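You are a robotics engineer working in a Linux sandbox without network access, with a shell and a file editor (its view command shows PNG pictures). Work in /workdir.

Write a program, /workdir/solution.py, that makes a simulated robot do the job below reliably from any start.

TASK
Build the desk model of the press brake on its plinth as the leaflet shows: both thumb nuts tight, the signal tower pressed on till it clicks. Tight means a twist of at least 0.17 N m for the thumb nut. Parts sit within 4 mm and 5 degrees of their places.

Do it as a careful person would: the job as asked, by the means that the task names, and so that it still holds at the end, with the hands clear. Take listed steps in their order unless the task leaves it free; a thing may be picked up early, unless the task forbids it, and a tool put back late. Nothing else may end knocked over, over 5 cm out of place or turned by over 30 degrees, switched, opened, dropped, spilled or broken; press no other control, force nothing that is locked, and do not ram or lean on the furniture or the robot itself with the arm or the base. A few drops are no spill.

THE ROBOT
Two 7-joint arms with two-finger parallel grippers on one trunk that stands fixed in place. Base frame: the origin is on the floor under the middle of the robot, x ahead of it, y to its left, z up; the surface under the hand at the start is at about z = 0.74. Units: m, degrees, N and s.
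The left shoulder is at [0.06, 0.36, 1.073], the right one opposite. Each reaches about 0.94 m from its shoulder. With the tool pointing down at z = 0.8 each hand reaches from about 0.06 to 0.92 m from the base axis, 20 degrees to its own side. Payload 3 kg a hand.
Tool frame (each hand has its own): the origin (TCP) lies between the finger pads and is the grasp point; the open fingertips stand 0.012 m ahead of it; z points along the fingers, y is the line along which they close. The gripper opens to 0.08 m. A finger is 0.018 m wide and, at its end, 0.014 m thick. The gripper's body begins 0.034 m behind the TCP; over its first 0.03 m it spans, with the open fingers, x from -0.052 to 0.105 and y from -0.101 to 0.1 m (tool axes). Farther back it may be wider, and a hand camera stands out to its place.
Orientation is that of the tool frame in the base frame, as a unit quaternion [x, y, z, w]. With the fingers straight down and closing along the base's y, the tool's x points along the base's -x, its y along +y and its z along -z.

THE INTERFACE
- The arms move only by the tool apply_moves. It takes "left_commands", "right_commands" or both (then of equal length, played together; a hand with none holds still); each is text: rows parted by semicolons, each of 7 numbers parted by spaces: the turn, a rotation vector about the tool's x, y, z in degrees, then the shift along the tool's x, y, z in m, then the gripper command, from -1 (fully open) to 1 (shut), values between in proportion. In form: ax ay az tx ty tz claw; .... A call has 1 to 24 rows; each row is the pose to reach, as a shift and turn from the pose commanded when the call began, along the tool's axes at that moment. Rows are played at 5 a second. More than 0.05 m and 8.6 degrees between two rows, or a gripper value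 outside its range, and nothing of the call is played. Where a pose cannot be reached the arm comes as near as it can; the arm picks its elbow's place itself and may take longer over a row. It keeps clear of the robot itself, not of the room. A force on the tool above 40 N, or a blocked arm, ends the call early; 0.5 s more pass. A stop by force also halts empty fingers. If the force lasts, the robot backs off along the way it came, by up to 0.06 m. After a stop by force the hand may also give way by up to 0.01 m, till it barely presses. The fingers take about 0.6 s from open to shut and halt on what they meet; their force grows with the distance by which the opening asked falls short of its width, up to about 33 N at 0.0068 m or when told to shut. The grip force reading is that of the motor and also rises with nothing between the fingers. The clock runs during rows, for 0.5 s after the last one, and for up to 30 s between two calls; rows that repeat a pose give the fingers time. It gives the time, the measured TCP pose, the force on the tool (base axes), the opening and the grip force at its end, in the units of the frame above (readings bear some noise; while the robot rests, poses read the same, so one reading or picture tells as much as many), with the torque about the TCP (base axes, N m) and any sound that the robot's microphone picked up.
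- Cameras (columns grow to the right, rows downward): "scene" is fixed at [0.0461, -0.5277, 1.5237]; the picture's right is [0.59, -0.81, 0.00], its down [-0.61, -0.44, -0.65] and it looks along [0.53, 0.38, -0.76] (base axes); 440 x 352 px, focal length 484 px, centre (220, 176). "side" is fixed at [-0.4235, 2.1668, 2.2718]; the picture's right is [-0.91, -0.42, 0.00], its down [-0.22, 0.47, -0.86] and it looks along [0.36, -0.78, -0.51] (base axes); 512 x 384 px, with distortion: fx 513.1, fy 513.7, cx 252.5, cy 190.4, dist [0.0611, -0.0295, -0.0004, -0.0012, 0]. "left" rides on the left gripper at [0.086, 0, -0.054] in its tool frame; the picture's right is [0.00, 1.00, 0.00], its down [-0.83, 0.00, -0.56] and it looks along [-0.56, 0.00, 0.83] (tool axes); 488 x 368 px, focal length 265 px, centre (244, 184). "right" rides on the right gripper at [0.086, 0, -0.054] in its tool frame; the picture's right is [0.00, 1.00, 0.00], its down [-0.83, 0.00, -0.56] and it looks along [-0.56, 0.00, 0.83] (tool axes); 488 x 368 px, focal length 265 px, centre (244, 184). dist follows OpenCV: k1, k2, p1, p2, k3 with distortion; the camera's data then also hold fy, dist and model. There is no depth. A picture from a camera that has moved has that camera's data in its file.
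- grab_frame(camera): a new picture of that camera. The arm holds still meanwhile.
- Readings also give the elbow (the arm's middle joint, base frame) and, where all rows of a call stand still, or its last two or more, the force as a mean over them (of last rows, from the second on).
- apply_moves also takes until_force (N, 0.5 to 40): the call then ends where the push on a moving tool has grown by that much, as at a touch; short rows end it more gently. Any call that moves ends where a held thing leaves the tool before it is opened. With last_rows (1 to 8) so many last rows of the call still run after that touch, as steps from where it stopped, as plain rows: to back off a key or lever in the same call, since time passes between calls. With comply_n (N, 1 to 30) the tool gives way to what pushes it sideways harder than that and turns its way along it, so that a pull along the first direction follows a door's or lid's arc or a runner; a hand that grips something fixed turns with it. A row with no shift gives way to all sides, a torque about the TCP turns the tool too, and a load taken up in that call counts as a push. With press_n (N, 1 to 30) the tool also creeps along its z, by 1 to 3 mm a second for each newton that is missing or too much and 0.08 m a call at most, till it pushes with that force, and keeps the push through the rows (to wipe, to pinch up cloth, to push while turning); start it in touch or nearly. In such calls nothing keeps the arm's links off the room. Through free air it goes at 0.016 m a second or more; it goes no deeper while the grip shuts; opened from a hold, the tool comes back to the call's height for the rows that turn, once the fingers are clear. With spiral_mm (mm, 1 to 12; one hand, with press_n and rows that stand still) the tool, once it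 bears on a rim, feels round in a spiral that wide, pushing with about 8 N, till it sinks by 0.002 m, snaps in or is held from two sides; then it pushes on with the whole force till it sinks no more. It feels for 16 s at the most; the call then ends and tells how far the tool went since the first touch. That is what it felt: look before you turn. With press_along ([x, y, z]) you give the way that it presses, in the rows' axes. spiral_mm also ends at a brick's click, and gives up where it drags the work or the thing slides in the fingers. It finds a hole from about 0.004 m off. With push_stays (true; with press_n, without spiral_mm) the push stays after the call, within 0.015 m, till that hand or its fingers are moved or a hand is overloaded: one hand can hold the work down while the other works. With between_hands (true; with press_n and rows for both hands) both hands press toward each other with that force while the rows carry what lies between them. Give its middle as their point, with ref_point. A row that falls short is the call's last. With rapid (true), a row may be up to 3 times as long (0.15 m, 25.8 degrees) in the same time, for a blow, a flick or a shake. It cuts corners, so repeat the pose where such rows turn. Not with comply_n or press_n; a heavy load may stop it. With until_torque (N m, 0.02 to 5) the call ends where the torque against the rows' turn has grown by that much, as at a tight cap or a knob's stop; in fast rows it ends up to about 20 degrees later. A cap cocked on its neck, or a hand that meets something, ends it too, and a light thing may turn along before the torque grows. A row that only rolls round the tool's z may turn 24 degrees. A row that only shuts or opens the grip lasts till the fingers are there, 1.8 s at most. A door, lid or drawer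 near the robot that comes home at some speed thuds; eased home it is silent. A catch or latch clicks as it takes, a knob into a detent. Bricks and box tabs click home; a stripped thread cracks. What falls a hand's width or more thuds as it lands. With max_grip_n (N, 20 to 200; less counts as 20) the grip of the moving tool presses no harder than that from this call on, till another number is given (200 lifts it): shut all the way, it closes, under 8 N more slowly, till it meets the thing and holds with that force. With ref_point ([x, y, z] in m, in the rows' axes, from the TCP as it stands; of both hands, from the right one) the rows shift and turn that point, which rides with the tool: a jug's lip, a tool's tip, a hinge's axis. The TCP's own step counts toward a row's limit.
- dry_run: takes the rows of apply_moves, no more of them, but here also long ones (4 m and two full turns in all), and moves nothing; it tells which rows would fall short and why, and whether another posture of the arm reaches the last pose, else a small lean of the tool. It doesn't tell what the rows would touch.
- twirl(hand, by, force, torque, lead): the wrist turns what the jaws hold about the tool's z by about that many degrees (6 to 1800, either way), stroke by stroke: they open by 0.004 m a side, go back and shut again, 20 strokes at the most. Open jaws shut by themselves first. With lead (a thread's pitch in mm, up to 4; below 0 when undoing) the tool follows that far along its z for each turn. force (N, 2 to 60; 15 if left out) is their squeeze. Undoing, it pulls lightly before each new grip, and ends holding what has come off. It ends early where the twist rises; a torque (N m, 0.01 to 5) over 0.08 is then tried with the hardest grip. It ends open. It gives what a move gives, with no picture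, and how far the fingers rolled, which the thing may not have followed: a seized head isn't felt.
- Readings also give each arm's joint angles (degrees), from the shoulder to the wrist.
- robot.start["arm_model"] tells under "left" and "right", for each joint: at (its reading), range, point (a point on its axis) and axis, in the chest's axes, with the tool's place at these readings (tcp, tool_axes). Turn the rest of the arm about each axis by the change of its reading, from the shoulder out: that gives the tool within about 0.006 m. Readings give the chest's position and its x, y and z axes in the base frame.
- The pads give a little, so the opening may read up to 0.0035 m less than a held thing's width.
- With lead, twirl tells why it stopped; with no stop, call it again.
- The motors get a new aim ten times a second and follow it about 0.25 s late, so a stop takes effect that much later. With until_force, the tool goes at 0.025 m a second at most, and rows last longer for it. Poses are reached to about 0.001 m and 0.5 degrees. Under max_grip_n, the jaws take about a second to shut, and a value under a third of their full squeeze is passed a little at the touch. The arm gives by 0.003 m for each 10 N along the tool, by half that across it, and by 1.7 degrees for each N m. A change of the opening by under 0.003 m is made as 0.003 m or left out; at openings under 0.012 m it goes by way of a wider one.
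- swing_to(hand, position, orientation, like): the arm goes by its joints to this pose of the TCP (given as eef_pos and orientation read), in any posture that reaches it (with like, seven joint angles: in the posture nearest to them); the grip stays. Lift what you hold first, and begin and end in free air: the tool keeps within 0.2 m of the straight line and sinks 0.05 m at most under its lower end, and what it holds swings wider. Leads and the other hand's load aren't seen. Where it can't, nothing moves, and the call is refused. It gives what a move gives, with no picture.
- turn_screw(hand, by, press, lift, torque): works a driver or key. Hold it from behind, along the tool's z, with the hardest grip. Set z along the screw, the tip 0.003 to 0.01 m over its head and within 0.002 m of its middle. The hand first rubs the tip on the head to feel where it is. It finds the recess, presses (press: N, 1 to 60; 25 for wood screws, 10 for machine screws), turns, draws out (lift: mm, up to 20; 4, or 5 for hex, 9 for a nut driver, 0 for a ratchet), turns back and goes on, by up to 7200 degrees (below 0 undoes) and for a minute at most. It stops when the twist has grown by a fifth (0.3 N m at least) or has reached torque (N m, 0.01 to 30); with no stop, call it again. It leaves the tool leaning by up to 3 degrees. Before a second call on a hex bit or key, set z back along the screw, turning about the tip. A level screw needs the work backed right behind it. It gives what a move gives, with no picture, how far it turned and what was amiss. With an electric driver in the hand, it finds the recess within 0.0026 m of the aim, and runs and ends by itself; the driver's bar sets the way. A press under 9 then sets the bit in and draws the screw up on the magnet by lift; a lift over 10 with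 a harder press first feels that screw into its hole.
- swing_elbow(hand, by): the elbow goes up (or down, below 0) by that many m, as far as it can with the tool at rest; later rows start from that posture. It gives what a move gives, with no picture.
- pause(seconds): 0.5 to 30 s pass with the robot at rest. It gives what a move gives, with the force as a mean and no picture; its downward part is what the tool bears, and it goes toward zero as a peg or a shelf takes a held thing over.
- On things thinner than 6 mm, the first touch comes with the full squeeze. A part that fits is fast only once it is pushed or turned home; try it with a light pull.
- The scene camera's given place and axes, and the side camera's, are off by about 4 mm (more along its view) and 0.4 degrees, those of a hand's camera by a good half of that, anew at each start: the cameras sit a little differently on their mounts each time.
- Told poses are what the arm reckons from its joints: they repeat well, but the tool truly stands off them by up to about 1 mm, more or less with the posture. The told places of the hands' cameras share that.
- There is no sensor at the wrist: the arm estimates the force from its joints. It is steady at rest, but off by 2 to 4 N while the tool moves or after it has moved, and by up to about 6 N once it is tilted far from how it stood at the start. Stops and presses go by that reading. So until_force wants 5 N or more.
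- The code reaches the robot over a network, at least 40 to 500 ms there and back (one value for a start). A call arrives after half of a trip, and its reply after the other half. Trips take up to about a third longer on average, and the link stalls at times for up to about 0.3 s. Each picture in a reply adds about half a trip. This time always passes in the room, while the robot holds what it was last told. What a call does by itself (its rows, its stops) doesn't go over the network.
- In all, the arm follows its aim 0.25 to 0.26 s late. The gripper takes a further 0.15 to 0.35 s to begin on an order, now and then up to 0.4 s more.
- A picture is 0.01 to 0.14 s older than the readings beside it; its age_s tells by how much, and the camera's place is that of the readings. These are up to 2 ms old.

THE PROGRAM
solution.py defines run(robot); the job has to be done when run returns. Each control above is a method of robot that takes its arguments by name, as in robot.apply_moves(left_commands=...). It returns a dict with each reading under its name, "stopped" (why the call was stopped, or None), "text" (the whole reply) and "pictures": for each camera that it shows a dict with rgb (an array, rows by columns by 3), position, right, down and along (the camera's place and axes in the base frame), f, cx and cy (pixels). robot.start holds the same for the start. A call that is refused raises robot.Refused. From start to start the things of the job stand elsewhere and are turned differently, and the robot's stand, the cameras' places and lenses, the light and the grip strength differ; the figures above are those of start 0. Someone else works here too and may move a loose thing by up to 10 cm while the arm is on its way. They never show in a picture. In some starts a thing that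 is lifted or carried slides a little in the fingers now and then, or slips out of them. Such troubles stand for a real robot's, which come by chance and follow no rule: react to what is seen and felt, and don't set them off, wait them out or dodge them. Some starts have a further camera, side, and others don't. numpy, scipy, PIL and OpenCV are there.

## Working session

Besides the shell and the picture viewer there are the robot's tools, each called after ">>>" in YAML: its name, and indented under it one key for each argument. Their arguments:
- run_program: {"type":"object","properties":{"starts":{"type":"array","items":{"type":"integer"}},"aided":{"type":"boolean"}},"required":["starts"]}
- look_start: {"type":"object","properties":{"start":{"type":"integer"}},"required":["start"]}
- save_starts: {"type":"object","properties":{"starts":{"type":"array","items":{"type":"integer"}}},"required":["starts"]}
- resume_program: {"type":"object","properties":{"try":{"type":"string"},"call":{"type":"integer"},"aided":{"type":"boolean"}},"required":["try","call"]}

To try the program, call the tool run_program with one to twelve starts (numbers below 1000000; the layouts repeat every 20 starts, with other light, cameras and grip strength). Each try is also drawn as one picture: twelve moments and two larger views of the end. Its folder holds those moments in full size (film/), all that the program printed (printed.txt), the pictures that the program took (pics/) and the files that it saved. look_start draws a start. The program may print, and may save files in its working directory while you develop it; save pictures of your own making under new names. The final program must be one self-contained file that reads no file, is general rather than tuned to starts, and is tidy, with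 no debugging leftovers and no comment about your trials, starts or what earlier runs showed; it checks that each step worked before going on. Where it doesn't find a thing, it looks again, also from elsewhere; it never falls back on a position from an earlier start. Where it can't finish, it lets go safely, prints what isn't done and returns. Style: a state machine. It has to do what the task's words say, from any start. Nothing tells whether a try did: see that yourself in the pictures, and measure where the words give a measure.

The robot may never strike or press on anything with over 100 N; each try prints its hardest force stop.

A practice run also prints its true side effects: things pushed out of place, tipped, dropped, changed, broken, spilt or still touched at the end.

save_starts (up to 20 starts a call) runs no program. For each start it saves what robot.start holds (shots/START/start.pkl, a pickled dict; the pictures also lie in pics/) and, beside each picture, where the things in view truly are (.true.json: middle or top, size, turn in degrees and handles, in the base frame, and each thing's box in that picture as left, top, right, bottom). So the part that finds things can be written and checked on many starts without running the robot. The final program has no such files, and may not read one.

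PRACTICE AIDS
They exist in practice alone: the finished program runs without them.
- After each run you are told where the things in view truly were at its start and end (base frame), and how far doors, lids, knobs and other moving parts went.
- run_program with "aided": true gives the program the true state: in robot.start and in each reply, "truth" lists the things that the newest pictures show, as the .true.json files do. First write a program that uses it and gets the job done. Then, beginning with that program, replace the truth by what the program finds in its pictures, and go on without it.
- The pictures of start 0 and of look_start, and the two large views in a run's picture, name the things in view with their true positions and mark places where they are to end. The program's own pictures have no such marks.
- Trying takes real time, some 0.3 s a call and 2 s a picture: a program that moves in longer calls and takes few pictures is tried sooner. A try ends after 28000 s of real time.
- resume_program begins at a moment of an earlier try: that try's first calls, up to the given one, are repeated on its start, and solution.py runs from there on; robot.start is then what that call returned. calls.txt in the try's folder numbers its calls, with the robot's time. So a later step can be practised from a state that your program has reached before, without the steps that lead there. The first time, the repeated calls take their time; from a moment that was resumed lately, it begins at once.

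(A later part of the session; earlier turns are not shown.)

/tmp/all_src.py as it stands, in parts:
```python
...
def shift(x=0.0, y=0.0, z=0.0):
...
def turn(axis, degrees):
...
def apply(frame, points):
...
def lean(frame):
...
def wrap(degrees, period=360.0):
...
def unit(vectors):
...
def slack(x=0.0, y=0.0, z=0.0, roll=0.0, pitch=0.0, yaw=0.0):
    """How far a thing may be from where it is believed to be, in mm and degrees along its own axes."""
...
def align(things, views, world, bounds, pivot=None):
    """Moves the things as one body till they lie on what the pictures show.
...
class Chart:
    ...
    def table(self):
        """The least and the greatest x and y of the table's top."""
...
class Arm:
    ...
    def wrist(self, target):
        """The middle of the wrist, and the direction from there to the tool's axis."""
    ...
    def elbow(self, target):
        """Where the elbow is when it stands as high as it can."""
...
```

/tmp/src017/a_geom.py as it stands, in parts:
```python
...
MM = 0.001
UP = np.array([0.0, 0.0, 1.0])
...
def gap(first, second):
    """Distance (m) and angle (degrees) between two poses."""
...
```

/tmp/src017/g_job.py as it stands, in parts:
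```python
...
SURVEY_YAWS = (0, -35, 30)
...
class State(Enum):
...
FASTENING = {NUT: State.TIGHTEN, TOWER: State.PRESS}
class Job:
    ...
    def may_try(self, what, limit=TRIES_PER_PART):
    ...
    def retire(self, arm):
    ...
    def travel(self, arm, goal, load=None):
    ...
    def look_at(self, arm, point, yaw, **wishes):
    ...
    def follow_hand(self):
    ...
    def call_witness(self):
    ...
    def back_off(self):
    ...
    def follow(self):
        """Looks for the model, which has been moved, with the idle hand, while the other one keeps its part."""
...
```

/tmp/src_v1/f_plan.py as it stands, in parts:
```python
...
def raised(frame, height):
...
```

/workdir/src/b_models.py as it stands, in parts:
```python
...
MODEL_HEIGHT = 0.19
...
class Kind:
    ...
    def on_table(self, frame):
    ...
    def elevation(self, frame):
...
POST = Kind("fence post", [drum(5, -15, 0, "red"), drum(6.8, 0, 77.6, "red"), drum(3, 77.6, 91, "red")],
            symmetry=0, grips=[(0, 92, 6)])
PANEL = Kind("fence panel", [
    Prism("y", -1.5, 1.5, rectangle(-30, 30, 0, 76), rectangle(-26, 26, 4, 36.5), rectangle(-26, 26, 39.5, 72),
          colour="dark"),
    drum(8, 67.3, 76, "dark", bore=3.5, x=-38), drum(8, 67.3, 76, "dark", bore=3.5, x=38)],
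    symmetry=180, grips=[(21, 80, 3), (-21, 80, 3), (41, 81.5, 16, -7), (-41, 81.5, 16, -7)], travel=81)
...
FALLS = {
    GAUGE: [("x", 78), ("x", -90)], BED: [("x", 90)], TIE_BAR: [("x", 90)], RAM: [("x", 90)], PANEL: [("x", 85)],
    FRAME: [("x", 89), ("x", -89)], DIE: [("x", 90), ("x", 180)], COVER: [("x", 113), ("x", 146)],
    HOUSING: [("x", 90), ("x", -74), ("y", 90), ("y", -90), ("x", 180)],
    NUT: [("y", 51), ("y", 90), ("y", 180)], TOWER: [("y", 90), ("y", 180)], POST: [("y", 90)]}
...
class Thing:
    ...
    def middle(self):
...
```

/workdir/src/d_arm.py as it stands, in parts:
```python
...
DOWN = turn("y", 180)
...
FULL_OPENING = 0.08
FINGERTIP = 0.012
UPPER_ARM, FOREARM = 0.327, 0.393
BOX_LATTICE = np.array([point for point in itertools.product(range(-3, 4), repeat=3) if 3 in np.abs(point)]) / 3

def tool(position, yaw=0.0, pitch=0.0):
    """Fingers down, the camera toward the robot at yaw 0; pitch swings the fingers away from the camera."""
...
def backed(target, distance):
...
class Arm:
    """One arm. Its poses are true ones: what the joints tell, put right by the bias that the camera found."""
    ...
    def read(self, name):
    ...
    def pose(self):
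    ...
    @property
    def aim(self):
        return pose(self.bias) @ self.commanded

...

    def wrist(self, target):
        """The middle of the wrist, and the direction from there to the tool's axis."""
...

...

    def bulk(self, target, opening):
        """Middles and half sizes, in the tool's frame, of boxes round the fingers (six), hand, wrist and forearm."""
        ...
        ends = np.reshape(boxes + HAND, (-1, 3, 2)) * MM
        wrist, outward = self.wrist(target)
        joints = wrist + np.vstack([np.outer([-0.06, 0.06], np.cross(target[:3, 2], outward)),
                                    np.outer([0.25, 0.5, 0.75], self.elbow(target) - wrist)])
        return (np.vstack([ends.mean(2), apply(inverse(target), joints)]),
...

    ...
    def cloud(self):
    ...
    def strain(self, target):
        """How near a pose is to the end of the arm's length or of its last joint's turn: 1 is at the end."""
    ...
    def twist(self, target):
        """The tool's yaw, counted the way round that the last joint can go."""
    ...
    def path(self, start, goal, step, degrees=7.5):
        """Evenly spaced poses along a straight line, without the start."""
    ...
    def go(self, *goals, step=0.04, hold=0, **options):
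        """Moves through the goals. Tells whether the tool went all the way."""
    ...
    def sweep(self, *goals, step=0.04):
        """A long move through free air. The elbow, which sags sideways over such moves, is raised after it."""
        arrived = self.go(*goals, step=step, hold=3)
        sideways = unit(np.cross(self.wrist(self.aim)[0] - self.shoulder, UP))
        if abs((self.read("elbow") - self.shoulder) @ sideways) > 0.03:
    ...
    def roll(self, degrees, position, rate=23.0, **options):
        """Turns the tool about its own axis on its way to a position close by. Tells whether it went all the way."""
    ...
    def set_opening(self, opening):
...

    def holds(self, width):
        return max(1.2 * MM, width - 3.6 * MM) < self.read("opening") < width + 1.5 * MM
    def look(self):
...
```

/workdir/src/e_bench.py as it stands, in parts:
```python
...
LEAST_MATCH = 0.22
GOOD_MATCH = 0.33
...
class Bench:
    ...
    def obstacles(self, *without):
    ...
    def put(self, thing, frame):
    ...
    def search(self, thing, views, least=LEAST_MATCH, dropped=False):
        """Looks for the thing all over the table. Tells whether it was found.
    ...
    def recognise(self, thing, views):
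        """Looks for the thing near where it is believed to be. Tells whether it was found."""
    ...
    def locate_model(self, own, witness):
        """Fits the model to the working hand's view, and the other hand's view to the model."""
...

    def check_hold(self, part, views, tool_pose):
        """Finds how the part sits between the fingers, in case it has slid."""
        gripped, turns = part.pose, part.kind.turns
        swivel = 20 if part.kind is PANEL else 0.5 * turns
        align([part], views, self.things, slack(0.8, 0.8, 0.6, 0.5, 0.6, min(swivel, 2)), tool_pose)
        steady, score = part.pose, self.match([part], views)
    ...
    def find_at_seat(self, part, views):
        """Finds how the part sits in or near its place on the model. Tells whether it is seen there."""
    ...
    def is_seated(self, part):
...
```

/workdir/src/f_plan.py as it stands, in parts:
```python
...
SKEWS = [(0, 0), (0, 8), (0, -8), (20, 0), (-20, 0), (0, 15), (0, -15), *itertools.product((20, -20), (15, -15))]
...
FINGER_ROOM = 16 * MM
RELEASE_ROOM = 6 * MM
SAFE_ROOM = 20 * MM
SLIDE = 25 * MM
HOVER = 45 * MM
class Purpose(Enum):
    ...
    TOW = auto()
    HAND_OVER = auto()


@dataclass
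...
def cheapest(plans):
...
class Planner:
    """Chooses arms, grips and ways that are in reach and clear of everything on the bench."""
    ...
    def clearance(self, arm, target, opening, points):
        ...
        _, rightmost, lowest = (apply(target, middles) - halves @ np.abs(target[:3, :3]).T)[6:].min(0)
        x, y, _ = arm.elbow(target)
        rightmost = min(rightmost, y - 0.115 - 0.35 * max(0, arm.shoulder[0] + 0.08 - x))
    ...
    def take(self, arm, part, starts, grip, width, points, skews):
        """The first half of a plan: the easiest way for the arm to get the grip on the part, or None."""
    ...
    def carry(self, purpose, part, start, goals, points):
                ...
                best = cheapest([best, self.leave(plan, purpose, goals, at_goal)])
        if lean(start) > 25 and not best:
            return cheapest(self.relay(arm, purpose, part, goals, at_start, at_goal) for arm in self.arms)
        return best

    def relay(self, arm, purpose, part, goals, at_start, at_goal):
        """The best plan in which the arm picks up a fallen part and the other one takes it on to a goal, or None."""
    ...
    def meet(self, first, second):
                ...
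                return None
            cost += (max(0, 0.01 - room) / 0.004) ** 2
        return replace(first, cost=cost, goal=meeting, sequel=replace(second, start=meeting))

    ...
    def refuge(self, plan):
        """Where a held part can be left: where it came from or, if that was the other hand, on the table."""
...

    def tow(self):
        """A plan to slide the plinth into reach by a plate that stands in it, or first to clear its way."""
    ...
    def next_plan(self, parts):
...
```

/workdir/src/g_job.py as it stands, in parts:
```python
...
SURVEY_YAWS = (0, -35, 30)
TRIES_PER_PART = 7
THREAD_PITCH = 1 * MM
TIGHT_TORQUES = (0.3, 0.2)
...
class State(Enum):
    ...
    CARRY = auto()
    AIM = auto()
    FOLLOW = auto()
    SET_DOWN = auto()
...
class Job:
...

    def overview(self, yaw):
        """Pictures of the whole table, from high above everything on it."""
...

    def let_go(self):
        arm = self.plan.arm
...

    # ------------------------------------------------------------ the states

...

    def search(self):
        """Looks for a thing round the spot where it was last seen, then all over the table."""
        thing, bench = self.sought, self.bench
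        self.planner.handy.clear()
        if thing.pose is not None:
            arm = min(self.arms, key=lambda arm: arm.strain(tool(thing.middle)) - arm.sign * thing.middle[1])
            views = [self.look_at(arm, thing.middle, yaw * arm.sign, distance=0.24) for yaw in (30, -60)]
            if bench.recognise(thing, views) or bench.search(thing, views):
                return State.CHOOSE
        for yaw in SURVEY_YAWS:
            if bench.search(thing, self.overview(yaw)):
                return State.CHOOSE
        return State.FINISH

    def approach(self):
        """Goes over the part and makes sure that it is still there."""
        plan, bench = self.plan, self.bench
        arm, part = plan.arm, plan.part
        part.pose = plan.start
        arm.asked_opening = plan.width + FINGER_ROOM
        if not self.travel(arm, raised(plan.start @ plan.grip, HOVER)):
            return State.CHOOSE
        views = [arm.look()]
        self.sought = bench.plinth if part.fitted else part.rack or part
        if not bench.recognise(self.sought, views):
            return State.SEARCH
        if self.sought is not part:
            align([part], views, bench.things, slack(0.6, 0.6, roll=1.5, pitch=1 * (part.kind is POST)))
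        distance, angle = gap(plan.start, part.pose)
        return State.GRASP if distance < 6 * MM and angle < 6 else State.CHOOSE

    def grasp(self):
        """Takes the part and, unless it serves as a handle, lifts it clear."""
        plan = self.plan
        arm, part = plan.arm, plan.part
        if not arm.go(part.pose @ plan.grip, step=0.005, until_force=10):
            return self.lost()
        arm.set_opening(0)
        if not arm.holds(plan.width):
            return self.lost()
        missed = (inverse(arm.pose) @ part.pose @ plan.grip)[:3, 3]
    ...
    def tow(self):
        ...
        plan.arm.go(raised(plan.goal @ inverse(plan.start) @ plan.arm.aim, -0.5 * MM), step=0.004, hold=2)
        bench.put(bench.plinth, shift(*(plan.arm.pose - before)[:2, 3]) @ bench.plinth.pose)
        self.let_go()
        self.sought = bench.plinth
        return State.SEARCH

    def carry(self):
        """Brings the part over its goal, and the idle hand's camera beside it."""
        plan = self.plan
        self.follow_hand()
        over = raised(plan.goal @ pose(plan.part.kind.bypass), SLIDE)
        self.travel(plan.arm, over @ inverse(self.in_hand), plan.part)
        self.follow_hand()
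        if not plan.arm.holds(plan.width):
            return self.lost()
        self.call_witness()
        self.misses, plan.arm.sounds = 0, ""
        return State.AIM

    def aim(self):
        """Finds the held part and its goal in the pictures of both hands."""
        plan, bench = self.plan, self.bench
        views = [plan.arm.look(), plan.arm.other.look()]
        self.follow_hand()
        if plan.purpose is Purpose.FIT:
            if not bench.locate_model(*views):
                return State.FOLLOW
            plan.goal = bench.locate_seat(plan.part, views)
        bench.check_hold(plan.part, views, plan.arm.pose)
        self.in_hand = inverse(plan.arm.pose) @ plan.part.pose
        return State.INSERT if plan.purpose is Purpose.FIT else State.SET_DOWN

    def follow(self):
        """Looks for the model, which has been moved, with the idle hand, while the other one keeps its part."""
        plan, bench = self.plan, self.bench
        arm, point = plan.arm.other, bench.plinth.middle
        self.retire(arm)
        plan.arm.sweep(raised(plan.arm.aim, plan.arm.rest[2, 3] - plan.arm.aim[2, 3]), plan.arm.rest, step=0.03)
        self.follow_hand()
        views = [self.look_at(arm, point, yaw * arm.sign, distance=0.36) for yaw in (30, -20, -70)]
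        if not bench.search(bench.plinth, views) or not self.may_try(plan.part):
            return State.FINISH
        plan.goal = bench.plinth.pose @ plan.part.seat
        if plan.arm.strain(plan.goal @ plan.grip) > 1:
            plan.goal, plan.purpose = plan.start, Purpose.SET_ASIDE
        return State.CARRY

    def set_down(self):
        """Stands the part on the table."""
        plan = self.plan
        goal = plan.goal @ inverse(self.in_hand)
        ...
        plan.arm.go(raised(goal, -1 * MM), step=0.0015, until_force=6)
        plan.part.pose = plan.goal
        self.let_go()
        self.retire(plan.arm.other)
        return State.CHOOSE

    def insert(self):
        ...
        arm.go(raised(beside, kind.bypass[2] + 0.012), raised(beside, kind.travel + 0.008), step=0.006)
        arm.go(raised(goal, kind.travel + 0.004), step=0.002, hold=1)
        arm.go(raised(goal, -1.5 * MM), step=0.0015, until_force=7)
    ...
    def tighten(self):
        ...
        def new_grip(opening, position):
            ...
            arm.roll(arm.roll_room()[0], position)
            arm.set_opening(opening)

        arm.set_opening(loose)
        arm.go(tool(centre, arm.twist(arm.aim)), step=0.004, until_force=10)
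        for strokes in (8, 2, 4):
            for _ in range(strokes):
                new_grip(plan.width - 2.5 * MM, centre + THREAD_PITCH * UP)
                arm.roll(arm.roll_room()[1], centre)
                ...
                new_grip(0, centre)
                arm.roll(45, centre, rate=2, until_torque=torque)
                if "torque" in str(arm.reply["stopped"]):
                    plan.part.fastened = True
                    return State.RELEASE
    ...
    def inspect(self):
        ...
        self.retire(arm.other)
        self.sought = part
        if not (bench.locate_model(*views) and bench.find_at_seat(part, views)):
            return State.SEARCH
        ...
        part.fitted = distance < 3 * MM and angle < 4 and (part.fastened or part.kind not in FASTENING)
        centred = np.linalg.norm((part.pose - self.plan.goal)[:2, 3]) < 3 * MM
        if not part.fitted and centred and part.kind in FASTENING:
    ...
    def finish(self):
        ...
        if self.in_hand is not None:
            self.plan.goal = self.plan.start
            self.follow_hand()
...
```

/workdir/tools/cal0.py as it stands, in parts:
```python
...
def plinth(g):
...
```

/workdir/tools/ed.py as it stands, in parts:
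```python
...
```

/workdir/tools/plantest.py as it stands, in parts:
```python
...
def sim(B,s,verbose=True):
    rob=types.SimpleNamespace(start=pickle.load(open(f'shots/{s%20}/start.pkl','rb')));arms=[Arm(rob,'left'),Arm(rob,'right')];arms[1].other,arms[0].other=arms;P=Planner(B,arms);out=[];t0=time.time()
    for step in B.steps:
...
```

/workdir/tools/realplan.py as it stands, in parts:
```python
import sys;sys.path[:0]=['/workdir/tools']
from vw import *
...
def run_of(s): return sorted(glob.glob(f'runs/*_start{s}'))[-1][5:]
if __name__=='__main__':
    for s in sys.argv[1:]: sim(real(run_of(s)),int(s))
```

```bash
cd /workdir && python - <<'E'
import sys;sys.path[:0]=['/workdir/tools']
from ed import *
p='src/g_job.py'
sub(p,'''TRIES_PER_PART = 7
''','''TRIES_PER_PART = 10
SEARCHES_PER_THING = 14
''')
sub(p,'''    AIM = auto()
''','''    HAND_OVER = auto()
    AIM = auto()
''')
between(p,'    def let_go','    # ------------------------------------------------------------ the states','''    def take_hold(self, plan):
        """Goes in and shuts the fingers on the part. Tells whether they hold it."""
        arm, part = plan.arm, plan.part
        target = part.pose @ plan.reach
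        if not arm.go(target, step=0.005, until_force=10) and gap(arm.pose, target)[0] > 2.5 * MM:
            return False
        arm.set_opening(0)
        missed = (inverse(arm.pose) @ part.pose @ plan.grip)[:3, 3]
        if arm.holds(plan.width):
            self.in_hand = pose(missed * (1, 0, 1)) @ inverse(plan.grip)
        return arm.holds(plan.width)

    def let_go(self):
        self.plan.arm.loosen(self.plan.width)
        self.in_hand = None
        self.back_off()

    def lost(self):
        """Takes the hands away from a part that they missed or dropped, to look for it below."""
        plan, part = self.plan, self.plan.part
        if self.in_hand is not None:
            self.follow_hand()
            below = (end for end in (plan.start, plan.goal)
                     if np.linalg.norm((end - part.pose)[:2, 3]) < 0.03 and part.kind.elevation(end) < MODEL_HEIGHT)
            part.pose = next(below, part.kind.on_table(part.pose))
        self.let_go()
        self.retire(plan.arm.other)
        self.sought = self.bench.plinth if part.fitted else part
        return State.SEARCH

''')
between(p,'    def search(self):','    def tow(self):','''    def search(self):
        """Looks closely round the spot where a thing is believed to be; without such a spot, all over the table."""
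        thing, bench = self.sought, self.bench
        self.planner.handy.clear()
        if not self.may_try((thing, State.SEARCH), SEARCHES_PER_THING):
            return State.FINISH
        if thing.pose is None:
            yaw = SURVEY_YAWS[self.tries[thing, State.SEARCH] % len(SURVEY_YAWS)]
            bench.search(thing, self.overview(yaw), LEAST_MATCH, thing in bench.parts)
            return State.SEARCH
        spot = thing.middle
        arm = min(self.arms, key=lambda arm: arm.strain(tool(spot)) - arm.sign * spot[1])
        found = bench.search(thing, self.look_round(arm, thing), GOOD_MATCH, thing in bench.parts)
        return State.CHOOSE if found and np.linalg.norm(thing.middle - spot) < 0.04 else State.SEARCH

    def approach(self):
        """Goes over the part and makes sure that it is still there."""
        plan, bench = self.plan, self.bench
        arm, part = plan.arm, plan.part
        part.pose = plan.start
        arm.asked_opening = min(plan.width + FINGER_ROOM, FULL_OPENING)
        if not self.travel(arm, raised(plan.start @ plan.reach, HOVER)):
            return State.CHOOSE
        views = [arm.look()]
        self.sought = bench.plinth if part.fitted else part.rack or part
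        if not bench.recognise(self.sought, views):
            return State.SEARCH
        if self.sought is not part:
            align([part], views, bench.things, slack(0.6, 0.6, roll=1.5, pitch=1 * (part.kind is POST)))
        distance, angle = gap(plan.start, part.pose)
        return State.GRASP if distance < 6 * MM and angle < 6 else State.CHOOSE

    def grasp(self):
        """Takes the part and, unless it serves as a handle, lifts it clear."""
        plan, arm = self.plan, self.plan.arm
        plan.part.rack = None
        if not self.take_hold(plan):
            return self.lost()
        if plan.purpose is Purpose.TOW:
            return State.TOW
        arm.go(raised(arm.aim, HOVER), step=0.006)
        return State.CARRY if arm.holds(plan.width) else self.lost()

''')
between(p,'        bench.put(bench.plinth, shift(*(plan.arm.pose - before)','    def aim(self):','''        bench.put(bench.plinth, shift(*(plan.arm.pose - before)[:2, 3]) @ bench.plinth.pose)
        plan.goal = plan.part.pose
        return State.RELEASE

    def carry(self):
        """Brings the part to the other hand, or over its goal with the idle hand's camera beside it."""
        plan = self.plan
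        self.follow_hand()
        passing = plan.purpose is Purpose.HAND_OVER
        over = plan.goal if passing else raised(plan.goal @ pose(plan.part.kind.bypass), SLIDE)
        self.travel(plan.arm, over @ inverse(self.in_hand), plan.part)
        self.follow_hand()
        if not plan.arm.holds(plan.width):
            return self.lost()
        if passing:
            return State.HAND_OVER
        self.call_witness()
        self.misses, plan.arm.sounds = 0, ""
        return State.AIM

    def hand_over(self):
        """The other hand takes the part by its top, and the first one lets go."""
        plan, bench, sequel = self.plan, self.bench, self.plan.sequel
        giver, taker, part = plan.arm, sequel.arm, plan.part
        taker.asked_opening = sequel.width + FINGER_ROOM
        if taker.at_rest:
            taker.sweep(backed(part.pose @ sequel.grip, 3 * HOVER))
        taker.go(backed(part.pose @ sequel.grip, HOVER), step=0.015, hold=2)
        giver.go(hold=1)
        if not giver.holds(plan.width):
            taker.go(backed(taker.aim, 2 * HOVER))
            return self.lost()
        views = [giver.look(), taker.look()]
        self.follow_hand()
        bench.check_hold(part, views, giver.pose, swivel=12)
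        align([part], views[1:], bench.things, slack(1.5, 3, 1.5), taker.pose)
        if not self.take_hold(sequel):
            taker.loosen(sequel.width)
            taker.go(backed(taker.aim, 3 * HOVER), step=0.01)
            return State.HAND_OVER if self.may_try(part) else State.FINISH
        giver.loosen(plan.width)
        giver.go(backed(giver.aim, 3 * HOVER), step=0.01)
        self.plan = sequel
        return State.CARRY

''')
between(p,'    def follow(self):','    def set_down','''    def follow(self):
        """Looks for the model, which has been moved, with the idle hand, while the other one keeps what it holds."""
        plan, bench = self.plan, self.bench
        load = None if self.in_hand is None else plan.part
        self.travel(plan.arm, plan.arm.rest, load)
        plan.part.pose = None
        views = self.look_round(plan.arm.other, bench.plinth)
        if not bench.search(bench.plinth, views, GOOD_MATCH) or not self.may_try(plan.part):
            return State.FINISH
        plan.goal = bench.plinth.pose @ plan.part.seat
        if not load:
            self.travel(plan.arm, raised(plan.goal @ plan.grip, HOVER))
            return State.INSPECT
        if plan.arm.strain(plan.goal @ plan.grip) > 1:
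            plan.goal, plan.purpose = self.planner.refuge(plan), Purpose.SET_ASIDE
        return State.CARRY

''')
sub(p,'''        plan.part.pose = plan.goal
        self.let_go()
        self.retire(plan.arm.other)
''','''        if not plan.arm.holds(plan.width):
            return self.lost()
        plan.part.pose = plan.goal
        self.let_go()
        self.retire(plan.arm.other)
''')
between(p,'        arm.go(raised(goal, kind.travel + 0.004)','        if not arm.holds','''        if arm.holds(plan.width):
            arm.go(raised(goal, kind.travel + 0.004), step=0.002, hold=1)
        if arm.holds(plan.width):
            arm.go(raised(goal, -1.5 * MM), step=0.0015, until_force=7)
''')
sub(p,'''            arm.set_opening(opening)

''','''            arm.set_opening(opening)

        def resists(torque):
            arm.roll(45, centre, rate=2, until_torque=torque)
            return "torque" in str(arm.reply["stopped"])

''')
sub(p,'''                arm.roll(45, centre, rate=2, until_torque=torque)
                if "torque" in str(arm.reply["stopped"]):
''','''                if all(resists(torque) for _ in range(2)):
''')
between(p,'''        self.sought = part
        if not (bench.locate_model''','        centred =','''        if not bench.locate_model(*views):
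            return State.FOLLOW
        self.sought, part.fitted = part, False
        if not bench.find_at_seat(part, views):
            return State.SEARCH
        part.fitted = bench.is_seated(part) and (part.fastened or part.kind not in FASTENING)
''')
sub(p,'self.plan.goal = self.plan.start','self.plan.goal = self.planner.refuge(self.plan)')
sub(p,'''    def overview(''','''    def look_round(self, arm, thing):
        distance = 0.14 + thing.kind.size / 2
        return [self.look_at(arm, thing.middle, yaw * arm.sign, distance=distance) for yaw in (50, -40, -130)]

    def overview(''')
p='src/e_bench.py'
sub(p,'def check_hold(self, part, views, tool_pose):','def check_hold(self, part, views, tool_pose, swivel):')
sub(p,'''        swivel = 20 if part.kind is PANEL else 0.5 * turns
''','')
sub(p,'''in case it has slid."""''','''in case it has slid, or swivelled by up to so many degrees."""''')
sub('src/g_job.py','bench.check_hold(plan.part, views, plan.arm.pose)','bench.check_hold(plan.part, views, plan.arm.pose, 20 if plan.part.kind is PANEL else 0.5 * plan.part.kind.turns)')
p='src/d_arm.py'
sub(p,'''    def holds(''','''    def loosen(self, width):
        self.set_opening(max(self.read("opening"), width) + RELEASE_ROOM)

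    def holds(''')
sub(p,'FINGERTIP = 0.012\n','FINGERTIP = 0.012\nRELEASE_ROOM = 6 * MM\n')
sub('src/f_plan.py','RELEASE_ROOM = 6 * MM\n','')
E
cat > tools/fallplan.py <<'E'
"""feasibility of plans for parts that fell near where they stood"""
import sys,time;sys.path[:0]=['/workdir/tools']
from realplan import *
def planner(B,s):
    rob=types.SimpleNamespace(start=pickle.load(open(f'shots/{s%20}/start.pkl','rb')));arms=[Arm(rob,'left'),Arm(rob,'right')];arms[1].other,arms[0].other=arms;return Planner(B,arms)
def show(pl):
    if not pl: return 'NONE'
    d='%s:%s(%.0f)'%(pl.purpose.name[:4],pl.arm.side[0],pl.cost)
    if pl.sequel:
        a,b=pl.goal@pl.grip,pl.goal@pl.sequel.grip
        d+=' t%.0f meet %.0f/%.0f %.0f/%.0f %s p%.0f'%(lean(pl.start@pl.reach@DOWN),lean(a@DOWN),pl.arm.twist(a),lean(b@DOWN),pl.arm.other.twist(b),pl.sequel.purpose.name[:4],lean(pl.sequel.grip@DOWN))
    return d
if __name__=='__main__':
  kinds=[globals()[k] for k in sys.argv[1].split(',')]
  for s in map(int,sys.argv[2:]):
    for kind in kinds:
        for fall in FALLS[kind]:
            B=real(run_of(s));P=planner(B,s);rng=np.random.default_rng(s+abs(fall[1]));part=[p for p in B.parts if p.kind is kind][0]
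            for p in B.parts[:B.parts.index(part)]: p.fitted=True;p.pose=B.plinth.pose@p.seat
            P.handy=set(B.parts)-{part};part.rack=None;m=part.middle;tree=cKDTree(B.obstacles(part)[:,:2])
            for r in np.arange(.01,.3,.002):
                part.pose=kind.on_table(shift(*(m[:2]+rng.normal(0,r,2)))@turn('z',rng.uniform(0,360))@turn(*fall)@pose(-kind.middle))
                if tree.query(part.cloud[:,:2])[0].min()>.01: break
            t=time.time();print(s,kind.name,fall,part.middle[:2],show(P.next_plan([part])),'%.0fs'%(time.time()-t),flush=True)
E
python tools/fallplan.py HOUSING,TOWER,NUT,DIE,POST 120 139 > /tmp/o1 2>&1 &
timeout 500 python tools/fallplan.py COVER,GAUGE,BED,RAM,TIE_BAR,FRAME,PANEL 120 139; wait; cat /tmp/o1
```

```text
Traceback (most recent call last):
  File "/workdir/tools/fallplan.py", line 24, in <module>
    t=time.time();print(s,kind.name,fall,part.middle[:2],show(P.next_plan([part])),'%.0fs'%(time.time()-t),flush=True)
                                                              ~~~~~~~~~~~^^^^^^^^
  File "/tmp/all_src.py", line 1352, in next_plan
    if len(bench.model) > 2 and (plan := self.prepare()):
                                         ~~~~~~~~~~~~^^
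  File "/tmp/all_src.py", line 1341, in prepare
    if self.fit(part, part.pose, part.seat, self.bench.outlook(part)):
       ~~~~~~~~^^^^^^^^^^^^^^^^^^^^^^^^^^^^^^^^^^^^^^^^^^^^^^^^^^^^^^
  File "/tmp/all_src.py", line 1274, in fit
    return self.carry(Purpose.FIT, part, start, part.kind.alike(self.bench.plinth.pose @ seat), points)
           ~~~~~~~~~~^^^^^^^^^^^^^^^^^^^^^^^^^^^^^^^^^^^^^^^^^^^^^^^^^^^^^^^^^^^^^^^^^^^^^^^^^^^^^^^^^^
  File "/tmp/all_src.py", line 1234, in carry
    return cheapest(self.relay(arm, purpose, part, goals, at_start, at_goal) for arm in self.arms)
  File "/tmp/all_src.py", line 1077, in cheapest
    return min((plan for plan in plans if plan and plan.cost < np.inf), key=attrgetter("cost"), default=None)
  File "/tmp/all_src.py", line 1077, in <genexpr>
    return min((plan for plan in plans if plan and plan.cost < np.inf), key=attrgetter("cost"), default=None)
                                 ^^^^^
  File "/tmp/all_src.py", line 1234, in <genexpr>
    return cheapest(self.relay(arm, purpose, part, goals, at_start, at_goal) for arm in self.arms)
                    ~~~~~~~~~~^^^^^^^^^^^^^^^^^^^^^^^^^^^^^^^^^^^^^^^^^^^^^^
  File "/tmp/all_src.py", line 1243, in relay
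    plan = self.take(arm, part, starts, grip, width * MM, at_start, SKEWS)
  File "/tmp/all_src.py", line 1204, in take
    floor = min(TABLE_Z + kind.elevation(starts[0]) + 2 * MM, apply(starts[0], kind.middle)[2] - 2 * MM)
                                         ~~~~~~^^^
IndexError: list index out of rangeTraceback (most recent call last):
  File "/workdir/tools/fallplan.py", line 24, in <module>
    t=time.time();print(s,kind.name,fall,part.middle[:2],show(P.next_plan([part])),'%.0fs'%(time.time()-t),flush=True)
                                                              ~~~~~~~~~~~^^^^^^^^
  File "/tmp/all_src.py", line 1352, in next_plan
    if len(bench.model) > 2 and (plan := self.prepare()):
                                         ~~~~~~~~~~~~^^
  File "/tmp/all_src.py", line 1341, in prepare
    if self.fit(part, part.pose, part.seat, self.bench.outlook(part)):
       ~~~~~~~~^^^^^^^^^^^^^^^^^^^^^^^^^^^^^^^^^^^^^^^^^^^^^^^^^^^^^^
  File "/tmp/all_src.py", line 1274, in fit
    return self.carry(Purpose.FIT, part, start, part.kind.alike(self.bench.plinth.pose @ seat), points)
           ~~~~~~~~~~^^^^^^^^^^^^^^^^^^^^^^^^^^^^^^^^^^^^^^^^^^^^^^^^^^^^^^^^^^^^^^^^^^^^^^^^^^^^^^^^^^
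  File "/tmp/all_src.py", line 1234, in carry
    return cheapest(self.relay(arm, purpose, part, goals, at_start, at_goal) for arm in self.arms)
  File "/tmp/all_src.py", line 1077, in cheapest
    return min((plan for plan in plans if plan and plan.cost < np.inf), key=attrgetter("cost"), default=None)
  File "/tmp/all_src.py", line 1077, in <genexpr>
    return min((plan for plan in plans if plan and plan.cost < np.inf), key=attrgetter("cost"), default=None)
                                 ^^^^^
  File "/tmp/all_src.py", line 1234, in <genexpr>
    return cheapest(self.relay(arm, purpose, part, goals, at_start, at_goal) for arm in self.arms)
                    ~~~~~~~~~~^^^^^^^^^^^^^^^^^^^^^^^^^^^^^^^^^^^^^^^^^^^^^^
  File "/tmp/all_src.py", line 1243, in relay
    plan = self.take(arm, part, starts, grip, width * MM, at_start, SKEWS)
  File "/tmp/all_src.py", line 1204, in take
    floor = min(TABLE_Z + kind.elevation(starts[0]) + 2 * MM, apply(starts[0], kind.middle)[2] - 2 * MM)
                                         ~~~~~~^^^
IndexError: list index out of range
```

```bash
cd /workdir && python - <<'E'
import sys;sys.path[:0]=['/workdir/tools']
from ed import *
sub('src/f_plan.py','plan = self.take(arm, part, starts, grip, width * MM, at_start, SKEWS)','plan = starts and self.take(arm, part, starts, grip, width * MM, at_start, SKEWS)')
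E
python tools/fallplan.py HOUSING,TOWER,NUT,DIE,POST 120 139 > /tmp/o1 2>&1 &
timeout 500 python tools/fallplan.py COVER,GAUGE,BED,RAM,TIE_BAR,FRAME,PANEL 120 139; wait; cat /tmp/o1
```

```text
120 top cover ('x', 113) [ 0.49 -0.33] HAND:r(6) t37 meet 79/-58 79/-32 FIT p0 2s
120 top cover ('x', 146) [ 0.48 -0.35] HAND:r(1) t4 meet 76/101 75/-11 FIT p0 0s
120 back gauge ('x', 78) [0.48 0.35] HAND:l(3) t12 meet 46/-87 45/177 FIT p0 1s
120 back gauge ('x', -90) [0.51 0.3 ] HAND:l(10) t15 meet 47/-163 47/13 FIT p16 1s
120 bed ('x', 90) [0.49 0.33] HAND:l(5) t0 meet 45/-2 45/182 FIT p0 1s
120 ram ('x', 90) [ 0.74 -0.  ] HAND:r(5) t0 meet 45/-14 45/-182 FIT p16 1s
120 tie bar ('x', 90) [0.72 0.39] HAND:l(4) t0 meet 48/-8 48/8 FIT p0 0s
120 side frame ('x', 89) [ 0.85 -0.35] HAND:r(13) t16 meet 38/-49 40/-170 FIT p40 0s
120 side frame ('x', -89) [ 0.85 -0.35] HAND:r(7) t31 meet 61/-70 62/-15 FIT p8 0s
120 fence panel ('x', 85) [ 0.65 -0.45] HAND:r(6) t5 meet 47/86 45/-10 FIT p8 0s
139 top cover ('x', 113) [ 0.49 -0.39] HAND:r(3) t37 meet 79/-58 79/-32 FIT p0 1s
139 top cover ('x', 146) [ 0.49 -0.38] HAND:r(1) t4 meet 79/-58 79/-32 FIT p0 0s
139 back gauge ('x', 78) [0.47 0.26] HAND:l(3) t12 meet 46/-93 45/3 FIT p0 1s
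139 back gauge ('x', -90) [0.6  0.38] HAND:l(3) t0 meet 46/-87 45/177 FIT p0 0s
139 bed ('x', 90) [0.45 0.3 ] HAND:l(4) t0 meet 45/-2 45/182 FIT p0 0s
139 ram ('x', 90) [0.76 0.38] HAND:l(4) t0 meet 45/-178 45/-2 FIT p0 1s
139 tie bar ('x', 90) [0.5 0.3] HAND:l(4) t0 meet 48/-8 48/8 FIT p0 0s
139 side frame ('x', 89) [ 0.46 -0.22] HAND:r(6) t1 meet 46/-57 48/-6 FIT p27 0s
139 side frame ('x', -89) [ 0.46 -0.22] HAND:r(3) t1 meet 46/87 45/-177 FIT p0 0s
139 fence panel ('x', 85) [ 0.69 -0.52] HAND:r(6) t5 meet 47/72 45/-185 FIT p16 0s
120 drive housing ('x', 90) [0.45 0.02] HAND:r(10) t17 meet 53/71 52/-174 FIT p16 1s
120 drive housing ('x', -74) [0.46 0.03] SET_:l(5) 1s
120 drive housing ('y', 90) [0.45 0.02] HAND:l(16) t15 meet 42/-90 41/90 FIT p8 1s
120 drive housing ('y', -90) [0.45 0.02] HAND:r(6) t0 meet 45/90 45/-90 FIT p0 1s
120 drive housing ('x', 180) [0.46 0.02] HAND:r(6) t15 meet 77/-1 78/-85 FIT p27 2s
120 signal tower ('y', 90) [0.67 0.08] HAND:l(16) t21 meet 66/-90 66/90 FIT p27 9s
120 signal tower ('y', 180) [0.67 0.08] HAND:l(9) t30 meet 70/-133 70/36 FIT p27 11s
120 thumb nut ('y', 51) [ 0.75 -0.38] SET_:r(9) 1s
120 thumb nut ('y', 90) [ 0.74 -0.38] HAND:r(14) t15 meet 54/86 52/-176 FIT p0 1s
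120 thumb nut ('y', 180) [ 0.74 -0.39] HAND:r(11) t0 meet 90/56 90/-146 FIT p0 2s
120 die ('x', 90) [ 0.75 -0.08] HAND:r(5) t15 meet 49/179 49/-157 FIT p8 2s
120 die ('x', 180) [ 0.75 -0.08] HAND:r(2) t0 meet 90/90 90/-90 FIT p0 1s
120 fence post ('y', 90) [ 0.58 -0.47] HAND:r(4) t0 meet 53/90 53/-90 FIT p16 2s
139 drive housing ('x', 90) [0.39 0.06] HAND:l(6) t15 meet 53/-109 52/6 FIT p16 1s
139 drive housing ('x', -74) [0.39 0.05] HAND:l(7) t16 meet 46/-87 45/177 FIT p0 1s
139 drive housing ('y', 90) [0.39 0.06] FIT:l(10) 0s
139 drive housing ('y', -90) [0.39 0.06] HAND:l(6) t0 meet 45/-90 45/90 FIT p0 1s
139 drive housing ('x', 180) [0.4  0.04] HAND:l(3) t0 meet 83/-152 83/62 FIT p16 1s
139 signal tower ('y', 90) [0.82 0.19] HAND:l(9) t0 meet 46/-93 45/3 FIT p0 4s
139 signal tower ('y', 180) [0.83 0.16] HAND:l(9) t30 meet 73/-63 72/-20 FIT p27 4s
139 thumb nut ('y', 51) [ 0.56 -0.25] FIT:r(7) 0s
139 thumb nut ('y', 90) [ 0.56 -0.25] HAND:r(13) t15 meet 54/86 52/-176 FIT p0 1s
139 thumb nut ('y', 180) [ 0.58 -0.28] HAND:r(10) t0 meet 90/56 90/-146 FIT p0 3s
139 die ('x', 90) [0.4  0.24] HAND:l(4) t15 meet 49/-1 49/23 FIT p8 1s
139 die ('x', 180) [0.41 0.21] HAND:l(2) t0 meet 90/-90 90/90 FIT p0 0s
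139 fence post ('y', 90) [ 0.67 -0.52] HAND:r(3) t0 meet 47/102 45/-176 FIT p16 1s
```

```bash
cd /workdir && cat > /tmp/a.py <<'E'
import sys;sys.path[:0]=['/workdir/tools']
from vw import *
rows=[]
for run in('017_start126','017_start134','017_start123'):
    R=records(run)
    for n in R:
        j=job_of(R[n]);arm=j.arms[R[n]['side']=='right'];T=arm.told;q=arm.read('joint angles')
        w,o=arm.wrist(T);roll=lambda o:np.degrees(np.arctan2(-o@T[:3,1],-o@T[:3,0]))
        k=apply(T,[0,0,-.207]);out=[roll(o)]
        for e in(arm.elbow(T),np.array(arm.read('elbow'))):
            o2=k-e;o2=unit(o2-(o2@T[:3,2])*T[:3,2]);out.append(roll(o2))
        rows.append([lean(T@DOWN),arm.sign,q[4],q[5],q[6],*[wrap(r-arm.sign*q[6]) for r in out]])
rows=np.array(rows);r=rows[rows[:,0]>20];print(r[np.argsort(-np.abs(r[:,5]))][:14]);print(np.abs(r[:,5:]).mean(0),np.abs(r[:,5:]).max(0))
s=pickle.load(open('shots/0/start.pkl','rb'))
for k in('left','right'):print(s['arm_model'][k]['range'])
E
python /tmp/a.py
```

```text
[[ 29.98  -1.    89.2   44.1  -57.   -53.82 -51.23 -12.97]
 [ 30.15   1.    63.2   15.3  -90.7   46.31  17.58  18.01]
 [ 29.77  -1.    56.5   79.5  -37.7  -41.88 -44.78  -8.44]
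 [ 30.15   1.    53.2    6.2  -77.3   38.38   9.28  20.37]
 [ 29.91  -1.    46.4    6.7  -58.3  -35.91 -18.95 -17.55]
 [ 29.91  -1.    46.4    6.7  -58.3  -35.91 -18.95 -17.55]
 [ 40.13   1.    55.9   33.5   68.5   34.22   9.77  11.53]
 [ 29.98  -1.    48.3   25.4  -81.   -33.89 -13.16 -11.4 ]
 [ 29.98  -1.    48.3   25.4  -81.   -33.89 -13.16 -11.4 ]
 [ 39.94   1.    55.    34.2   69.8   33.58   9.51  11.13]
 [ 40.02   1.    62.    51.2   70.    33.41  13.65   9.99]
 [ 39.95   1.    60.9   53.    72.1   32.55  13.51   9.68]
 [ 30.08   1.    46.7   34.3  -85.6   31.77  12.42   9.81]
 [ 30.08   1.    46.7   34.3  -85.6   31.77  12.42   9.81]]
[16.33  6.77  5.38] [53.82 51.23 20.37]
[[-164.0, 164.0], [-99.0, 99.0], [-164.0, 164.0], [6.0, 174.0], [-164.0, 164.0], [-33.0, 179.0], [-209.0, 119.0]]
[[-164.0, 164.0], [-99.0, 99.0], [-164.0, 164.0], [6.0, 174.0], [-164.0, 164.0], [-33.0, 179.0], [-209.0, 119.0]]
```

```bash
cd /workdir && python - <<'E'
import sys;sys.path[:0]=['/workdir/tools']
from ed import *
p='src/d_arm.py'
between(p,'    def wrist(','    def bulk','''    def joints(self, target):
        """The elbow, standing as high as it can, the wrist, and the direction from the wrist to the tool's axis."""
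        knuckle, axis, elbow = apply(target, [0, 0, -0.207]), target[:3, 2], self.shoulder
        for _ in range(2):
            outward = unit(knuckle - elbow - (knuckle - elbow) @ axis * axis)
            line = knuckle - 0.088 * outward - self.shoulder
            length, along = np.linalg.norm(line), unit(line)
            ahead = min((length ** 2 + UPPER_ARM ** 2 - FOREARM ** 2) / (2 * length), UPPER_ARM)
            elbow = self.shoulder + ahead * along + np.sqrt(UPPER_ARM ** 2 - ahead ** 2) * unit(UP - along[2] * along)
        return elbow, self.shoulder + line, outward

''')
sub(p,'''        wrist, outward = self.wrist(target)
        joints =''','''        elbow, wrist, outward = self.joints(target)
        joints =''')
sub(p,'self.elbow(target) - wrist','elbow - wrist')
sub(p,'''        wrist, outward = self.wrist(target)
        roll''','''        _, wrist, outward = self.joints(target)
        roll''')
sub(p,'self.wrist(self.aim)[0]','self.joints(self.aim)[1]')
p='src/f_plan.py'
sub(p,'x, y, _ = arm.elbow(target)','x, y, _ = arm.joints(target)[0]')
sub(p,'''        if lean(start) > 25 and not best:
            return cheapest(self.relay(arm, purpose, part, goals, at_start, at_goal) for arm in self.arms)
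''','''        if lean(start) > 25:
            return cheapest([best] + [self.relay(arm, purpose, part, goals, at_start, at_goal) for arm in self.arms])
''')
sub(p,'''            cost += (max(0, 0.01 - room) / 0.004) ** 2
        return replace(first''','''            cost += (max(0, 0.01 - room) / 0.004) ** 2 + abs(target[2, 1])
        return replace(first''')
sub('tools/mock.py','arm.elbow(T)','arm.joints(T)[0]')
E
python tools/realplan.py 120 122 123 125 126 127 41 24 > /tmp/o1 2>&1 &
python tools/realplan.py 128 132 134 135 138 139 36; wait; cat /tmp/o1
python tools/fallplan.py HOUSING,TOWER,NUT,DIE,POST 120 139 > /tmp/o1 2>&1 &
timeout 500 python tools/fallplan.py COVER,GAUGE,BED,RAM,TIE_BAR,FRAME,PANEL 120 ; wait; cat /tmp/o1
```

```text
128 gauge:l bed:l TOW[-3 -4][ 0.  0. 16.]bed:l ASIDE-housi:r/16 die:l frame:r frame:r ram:l bar:l housi:r housi:r cover:r nut:l(3) nut:r(3) post:r/8 post:r/8 tower:l/27 panel:r/8(4) 10s
132 gauge:r bed:l TOW[-2 -1][ 0.  0. 16.]bed:r die:r frame:r frame:r ram:l bar:l housi:r housi:r cover:r nut:r(3) nut:l(3) post:r/8 post:r tower:r panel:r(5) 6s
134 gauge:l bed:l ASIDE-die:r/8(5) TOW[-6 -5][ 0.  0. 16.]bed:l ASIDE-housi:r/40(4) ASIDE-tower:l/40(4) die:l frame:r frame:r ram:l bar:l housi:l housi:r/8 cover:r nut:l(3) nut:r(3) post:r/8 post:r/8 tower:r panel:r/8(3) 13s
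135 gauge:l bed:l ASIDE-die:l(4) ASIDE-nut:r/8 die:l frame:r frame:r ram:l bar:l housi:r housi:l cover:r nut:l(3) nut:l(3) post:r/16 post:r tower:l panel:r/8(4) 4s
138 gauge:l bed:l die:r/16(6) frame:r frame:r ram:l bar:l housi:r/8 housi:r/16(3) cover:r nut:l(3) nut:l(7) post:r/8 post:r/8 tower:l panel:r/8(3) 3s
139 gauge:l bed:l ASIDE-housi:r die:l frame:r frame:r ram:l bar:l housi:r housi:r cover:r nut:l(3) nut:r(3) post:r/16 post:r tower:l panel:r/8(4) 3s
36 gauge:l bed:l die:r frame:r frame:r ram:l bar:l housi:l housi:l/16 cover:r nut:r(3) nut:l(3) post:r/8 post:r tower:r panel:r(5) 3s
120 gauge:l bed:l ASIDE-housi:l die:r frame:r frame:r ram:l bar:l housi:r housi:l cover:r nut:r(3) nut:r(3) post:r/8 post:r/8 tower:l panel:r/8(3) 4s
122 gauge:l bed:l ASIDE-nut:r/16(5) die:l frame:r frame:r ram:l bar:l housi:r housi:r cover:r nut:l(3) nut:r(4) post:r/8 post:r tower:l panel:r(4) 5s
123 gauge:l/27(3) bed:l/16(4) ASIDE-housi:r TOW[-11  -4][-55.   0.  17.]bed:r ASIDE-housi:r(5) ASIDE-nut:l/16 die:l/8 frame:r frame:r ram:l/16 bar:l housi:r housi:r/27(5) cover:r nut:l(3) nut:r(6) post:r/16 post:r tower:r panel:r/16(4) 11s
125 gauge:l bed:l TOW[-7 -2][ 0.  0. 16.]bed:l ASIDE-housi:l/8 die:r frame:r frame:r ram:l bar:l housi:l housi:l cover:r nut:l(3) nut:r(3) post:r/8 post:r tower:l panel:r(4) 6s
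126 gauge:l/16 bed:l ASIDE-housi:l/16(3) die:l frame:r frame:r ram:l bar:l housi:l housi:l/27(4) cover:r nut:r(3) nut:r(4) post:r/8 post:r tower:l panel:r/16(3) 3s
127 gauge:l bed:l ASIDE-tower:r TOW[-8 -2][ 0.  0. 16.]bed:l ASIDE-housi:r/8 ASIDE-nut:l die:r frame:r frame:r ram:l bar:l housi:r housi:l cover:r nut:l(3) nut:r(3) post:r/8 post:r tower:l panel:r(5) 11s
41 gauge:l bed:l die:r frame:r frame:r ram:l bar:l housi:l housi:l cover:r nut:r(3) nut:l(3) post:r/8 post:r tower:l panel:r/16(3) 3s
24 gauge:l bed:l ASIDE-nut:l/8 die:l frame:r frame:r ram:l bar:l housi:r housi:l cover:r nut:r(3) nut:r(3) post:r/8 post:r tower:r panel:r/16(3) 4s
120 top cover ('x', 113) [ 0.49 -0.33] HAND:r(7) t37 meet 79/-58 79/-32 FIT p0 2s
120 top cover ('x', 146) [ 0.48 -0.35] HAND:r(3) t4 meet 76/101 75/-11 FIT p0 1s
120 back gauge ('x', 78) [0.48 0.35] HAND:l(9) t14 meet 46/-87 45/177 FIT p0 4s
120 back gauge ('x', -90) [0.51 0.3 ] HAND:l(12) t15 meet 47/-163 47/13 FIT p16 2s
120 bed ('x', 90) [0.49 0.33] HAND:l(6) t0 meet 48/-8 48/8 FIT p0 2s
120 ram ('x', 90) [ 0.74 -0.  ] HAND:r(7) t0 meet 48/-8 49/-8 FIT p16 2s
120 tie bar ('x', 90) [0.72 0.39] HAND:l(5) t0 meet 48/-8 48/8 FIT p0 1s
120 side frame ('x', 89) [ 0.85 -0.35] HAND:r(13) t15 meet 45/-85 46/-177 FIT p8 1s
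120 side frame ('x', -89) [ 0.85 -0.35] HAND:r(8) t31 meet 61/-81 62/-9 FIT p0 0s
120 fence panel ('x', 85) [ 0.65 -0.45] HAND:r(7) t5 meet 47/78 46/-11 FIT p16 1s
120 drive housing ('x', 90) [0.45 0.02] HAND:r(12) t17 meet 52/119 51/-8 FIT p27 1s
120 drive housing ('x', -74) [0.46 0.03] SET_:r(5) 3s
120 drive housing ('y', 90) [0.45 0.02] HAND:r(15) t15 meet 52/90 50/90 FIT p27 1s
120 drive housing ('y', -90) [0.45 0.02] HAND:r(6) t0 meet 45/90 45/-90 FIT p0 1s
120 drive housing ('x', 180) [0.46 0.02] HAND:r(7) t15 meet 77/-1 78/-85 FIT p27 2s
120 signal tower ('y', 90) [0.67 0.08] HAND:l(15) t21 meet 65/90 67/90 FIT p27 10s
120 signal tower ('y', 180) [0.67 0.08] HAND:l(10) t30 meet 73/-63 72/-20 FIT p27 12s
120 thumb nut ('y', 51) [ 0.75 -0.38] SET_:r(9) 2s
120 thumb nut ('y', 90) [ 0.74 -0.38] HAND:r(14) t15 meet 54/94 52/-4 FIT p0 2s
120 thumb nut ('y', 180) [ 0.74 -0.39] HAND:r(12) t0 meet 90/124 90/-34 FIT p0 2s
120 die ('x', 90) [ 0.75 -0.08] HAND:r(6) t15 meet 49/179 49/-157 FIT p8 3s
120 die ('x', 180) [ 0.75 -0.08] HAND:r(2) t0 meet 90/90 90/90 FIT p0 1s
120 fence post ('y', 90) [ 0.58 -0.47] HAND:r(3) t0 meet 52/-90 54/-90 FIT p16 1s
139 drive housing ('x', 90) [0.39 0.06] HAND:l(6) t15 meet 54/-79 52/1 FIT p16 1s
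139 drive housing ('x', -74) [0.39 0.05] HAND:l(8) t16 meet 46/-87 45/177 FIT p0 1s
139 drive housing ('y', 90) [0.39 0.06] HAND:l(6) t0 meet 45/-90 45/90 FIT p0 1s
139 drive housing ('y', -90) [0.39 0.06] HAND:l(6) t0 meet 45/-90 45/90 FIT p0 1s
139 drive housing ('x', 180) [0.4  0.04] HAND:l(4) t0 meet 88/-67 88/-23 FIT p16 2s
139 signal tower ('y', 90) [0.82 0.19] HAND:l(9) t0 meet 45/-90 45/90 FIT p0 5s
139 signal tower ('y', 180) [0.83 0.16] HAND:l(10) t30 meet 73/-63 72/-20 FIT p27 5s
139 thumb nut ('y', 51) [ 0.56 -0.25] FIT:r(7) 1s
139 thumb nut ('y', 90) [ 0.56 -0.25] HAND:r(14) t15 meet 54/94 52/-4 FIT p0 1s
139 thumb nut ('y', 180) [ 0.58 -0.28] HAND:r(12) t0 meet 90/124 90/-34 FIT p0 3s
139 die ('x', 90) [0.4  0.24] HAND:l(5) t15 meet 49/-1 49/23 FIT p8 2s
139 die ('x', 180) [0.41 0.21] HAND:l(2) t0 meet 90/-90 90/-90 FIT p0 0s
139 fence post ('y', 90) [ 0.67 -0.52] HAND:r(3) t0 meet 53/90 53/-90 FIT p16 1s
```

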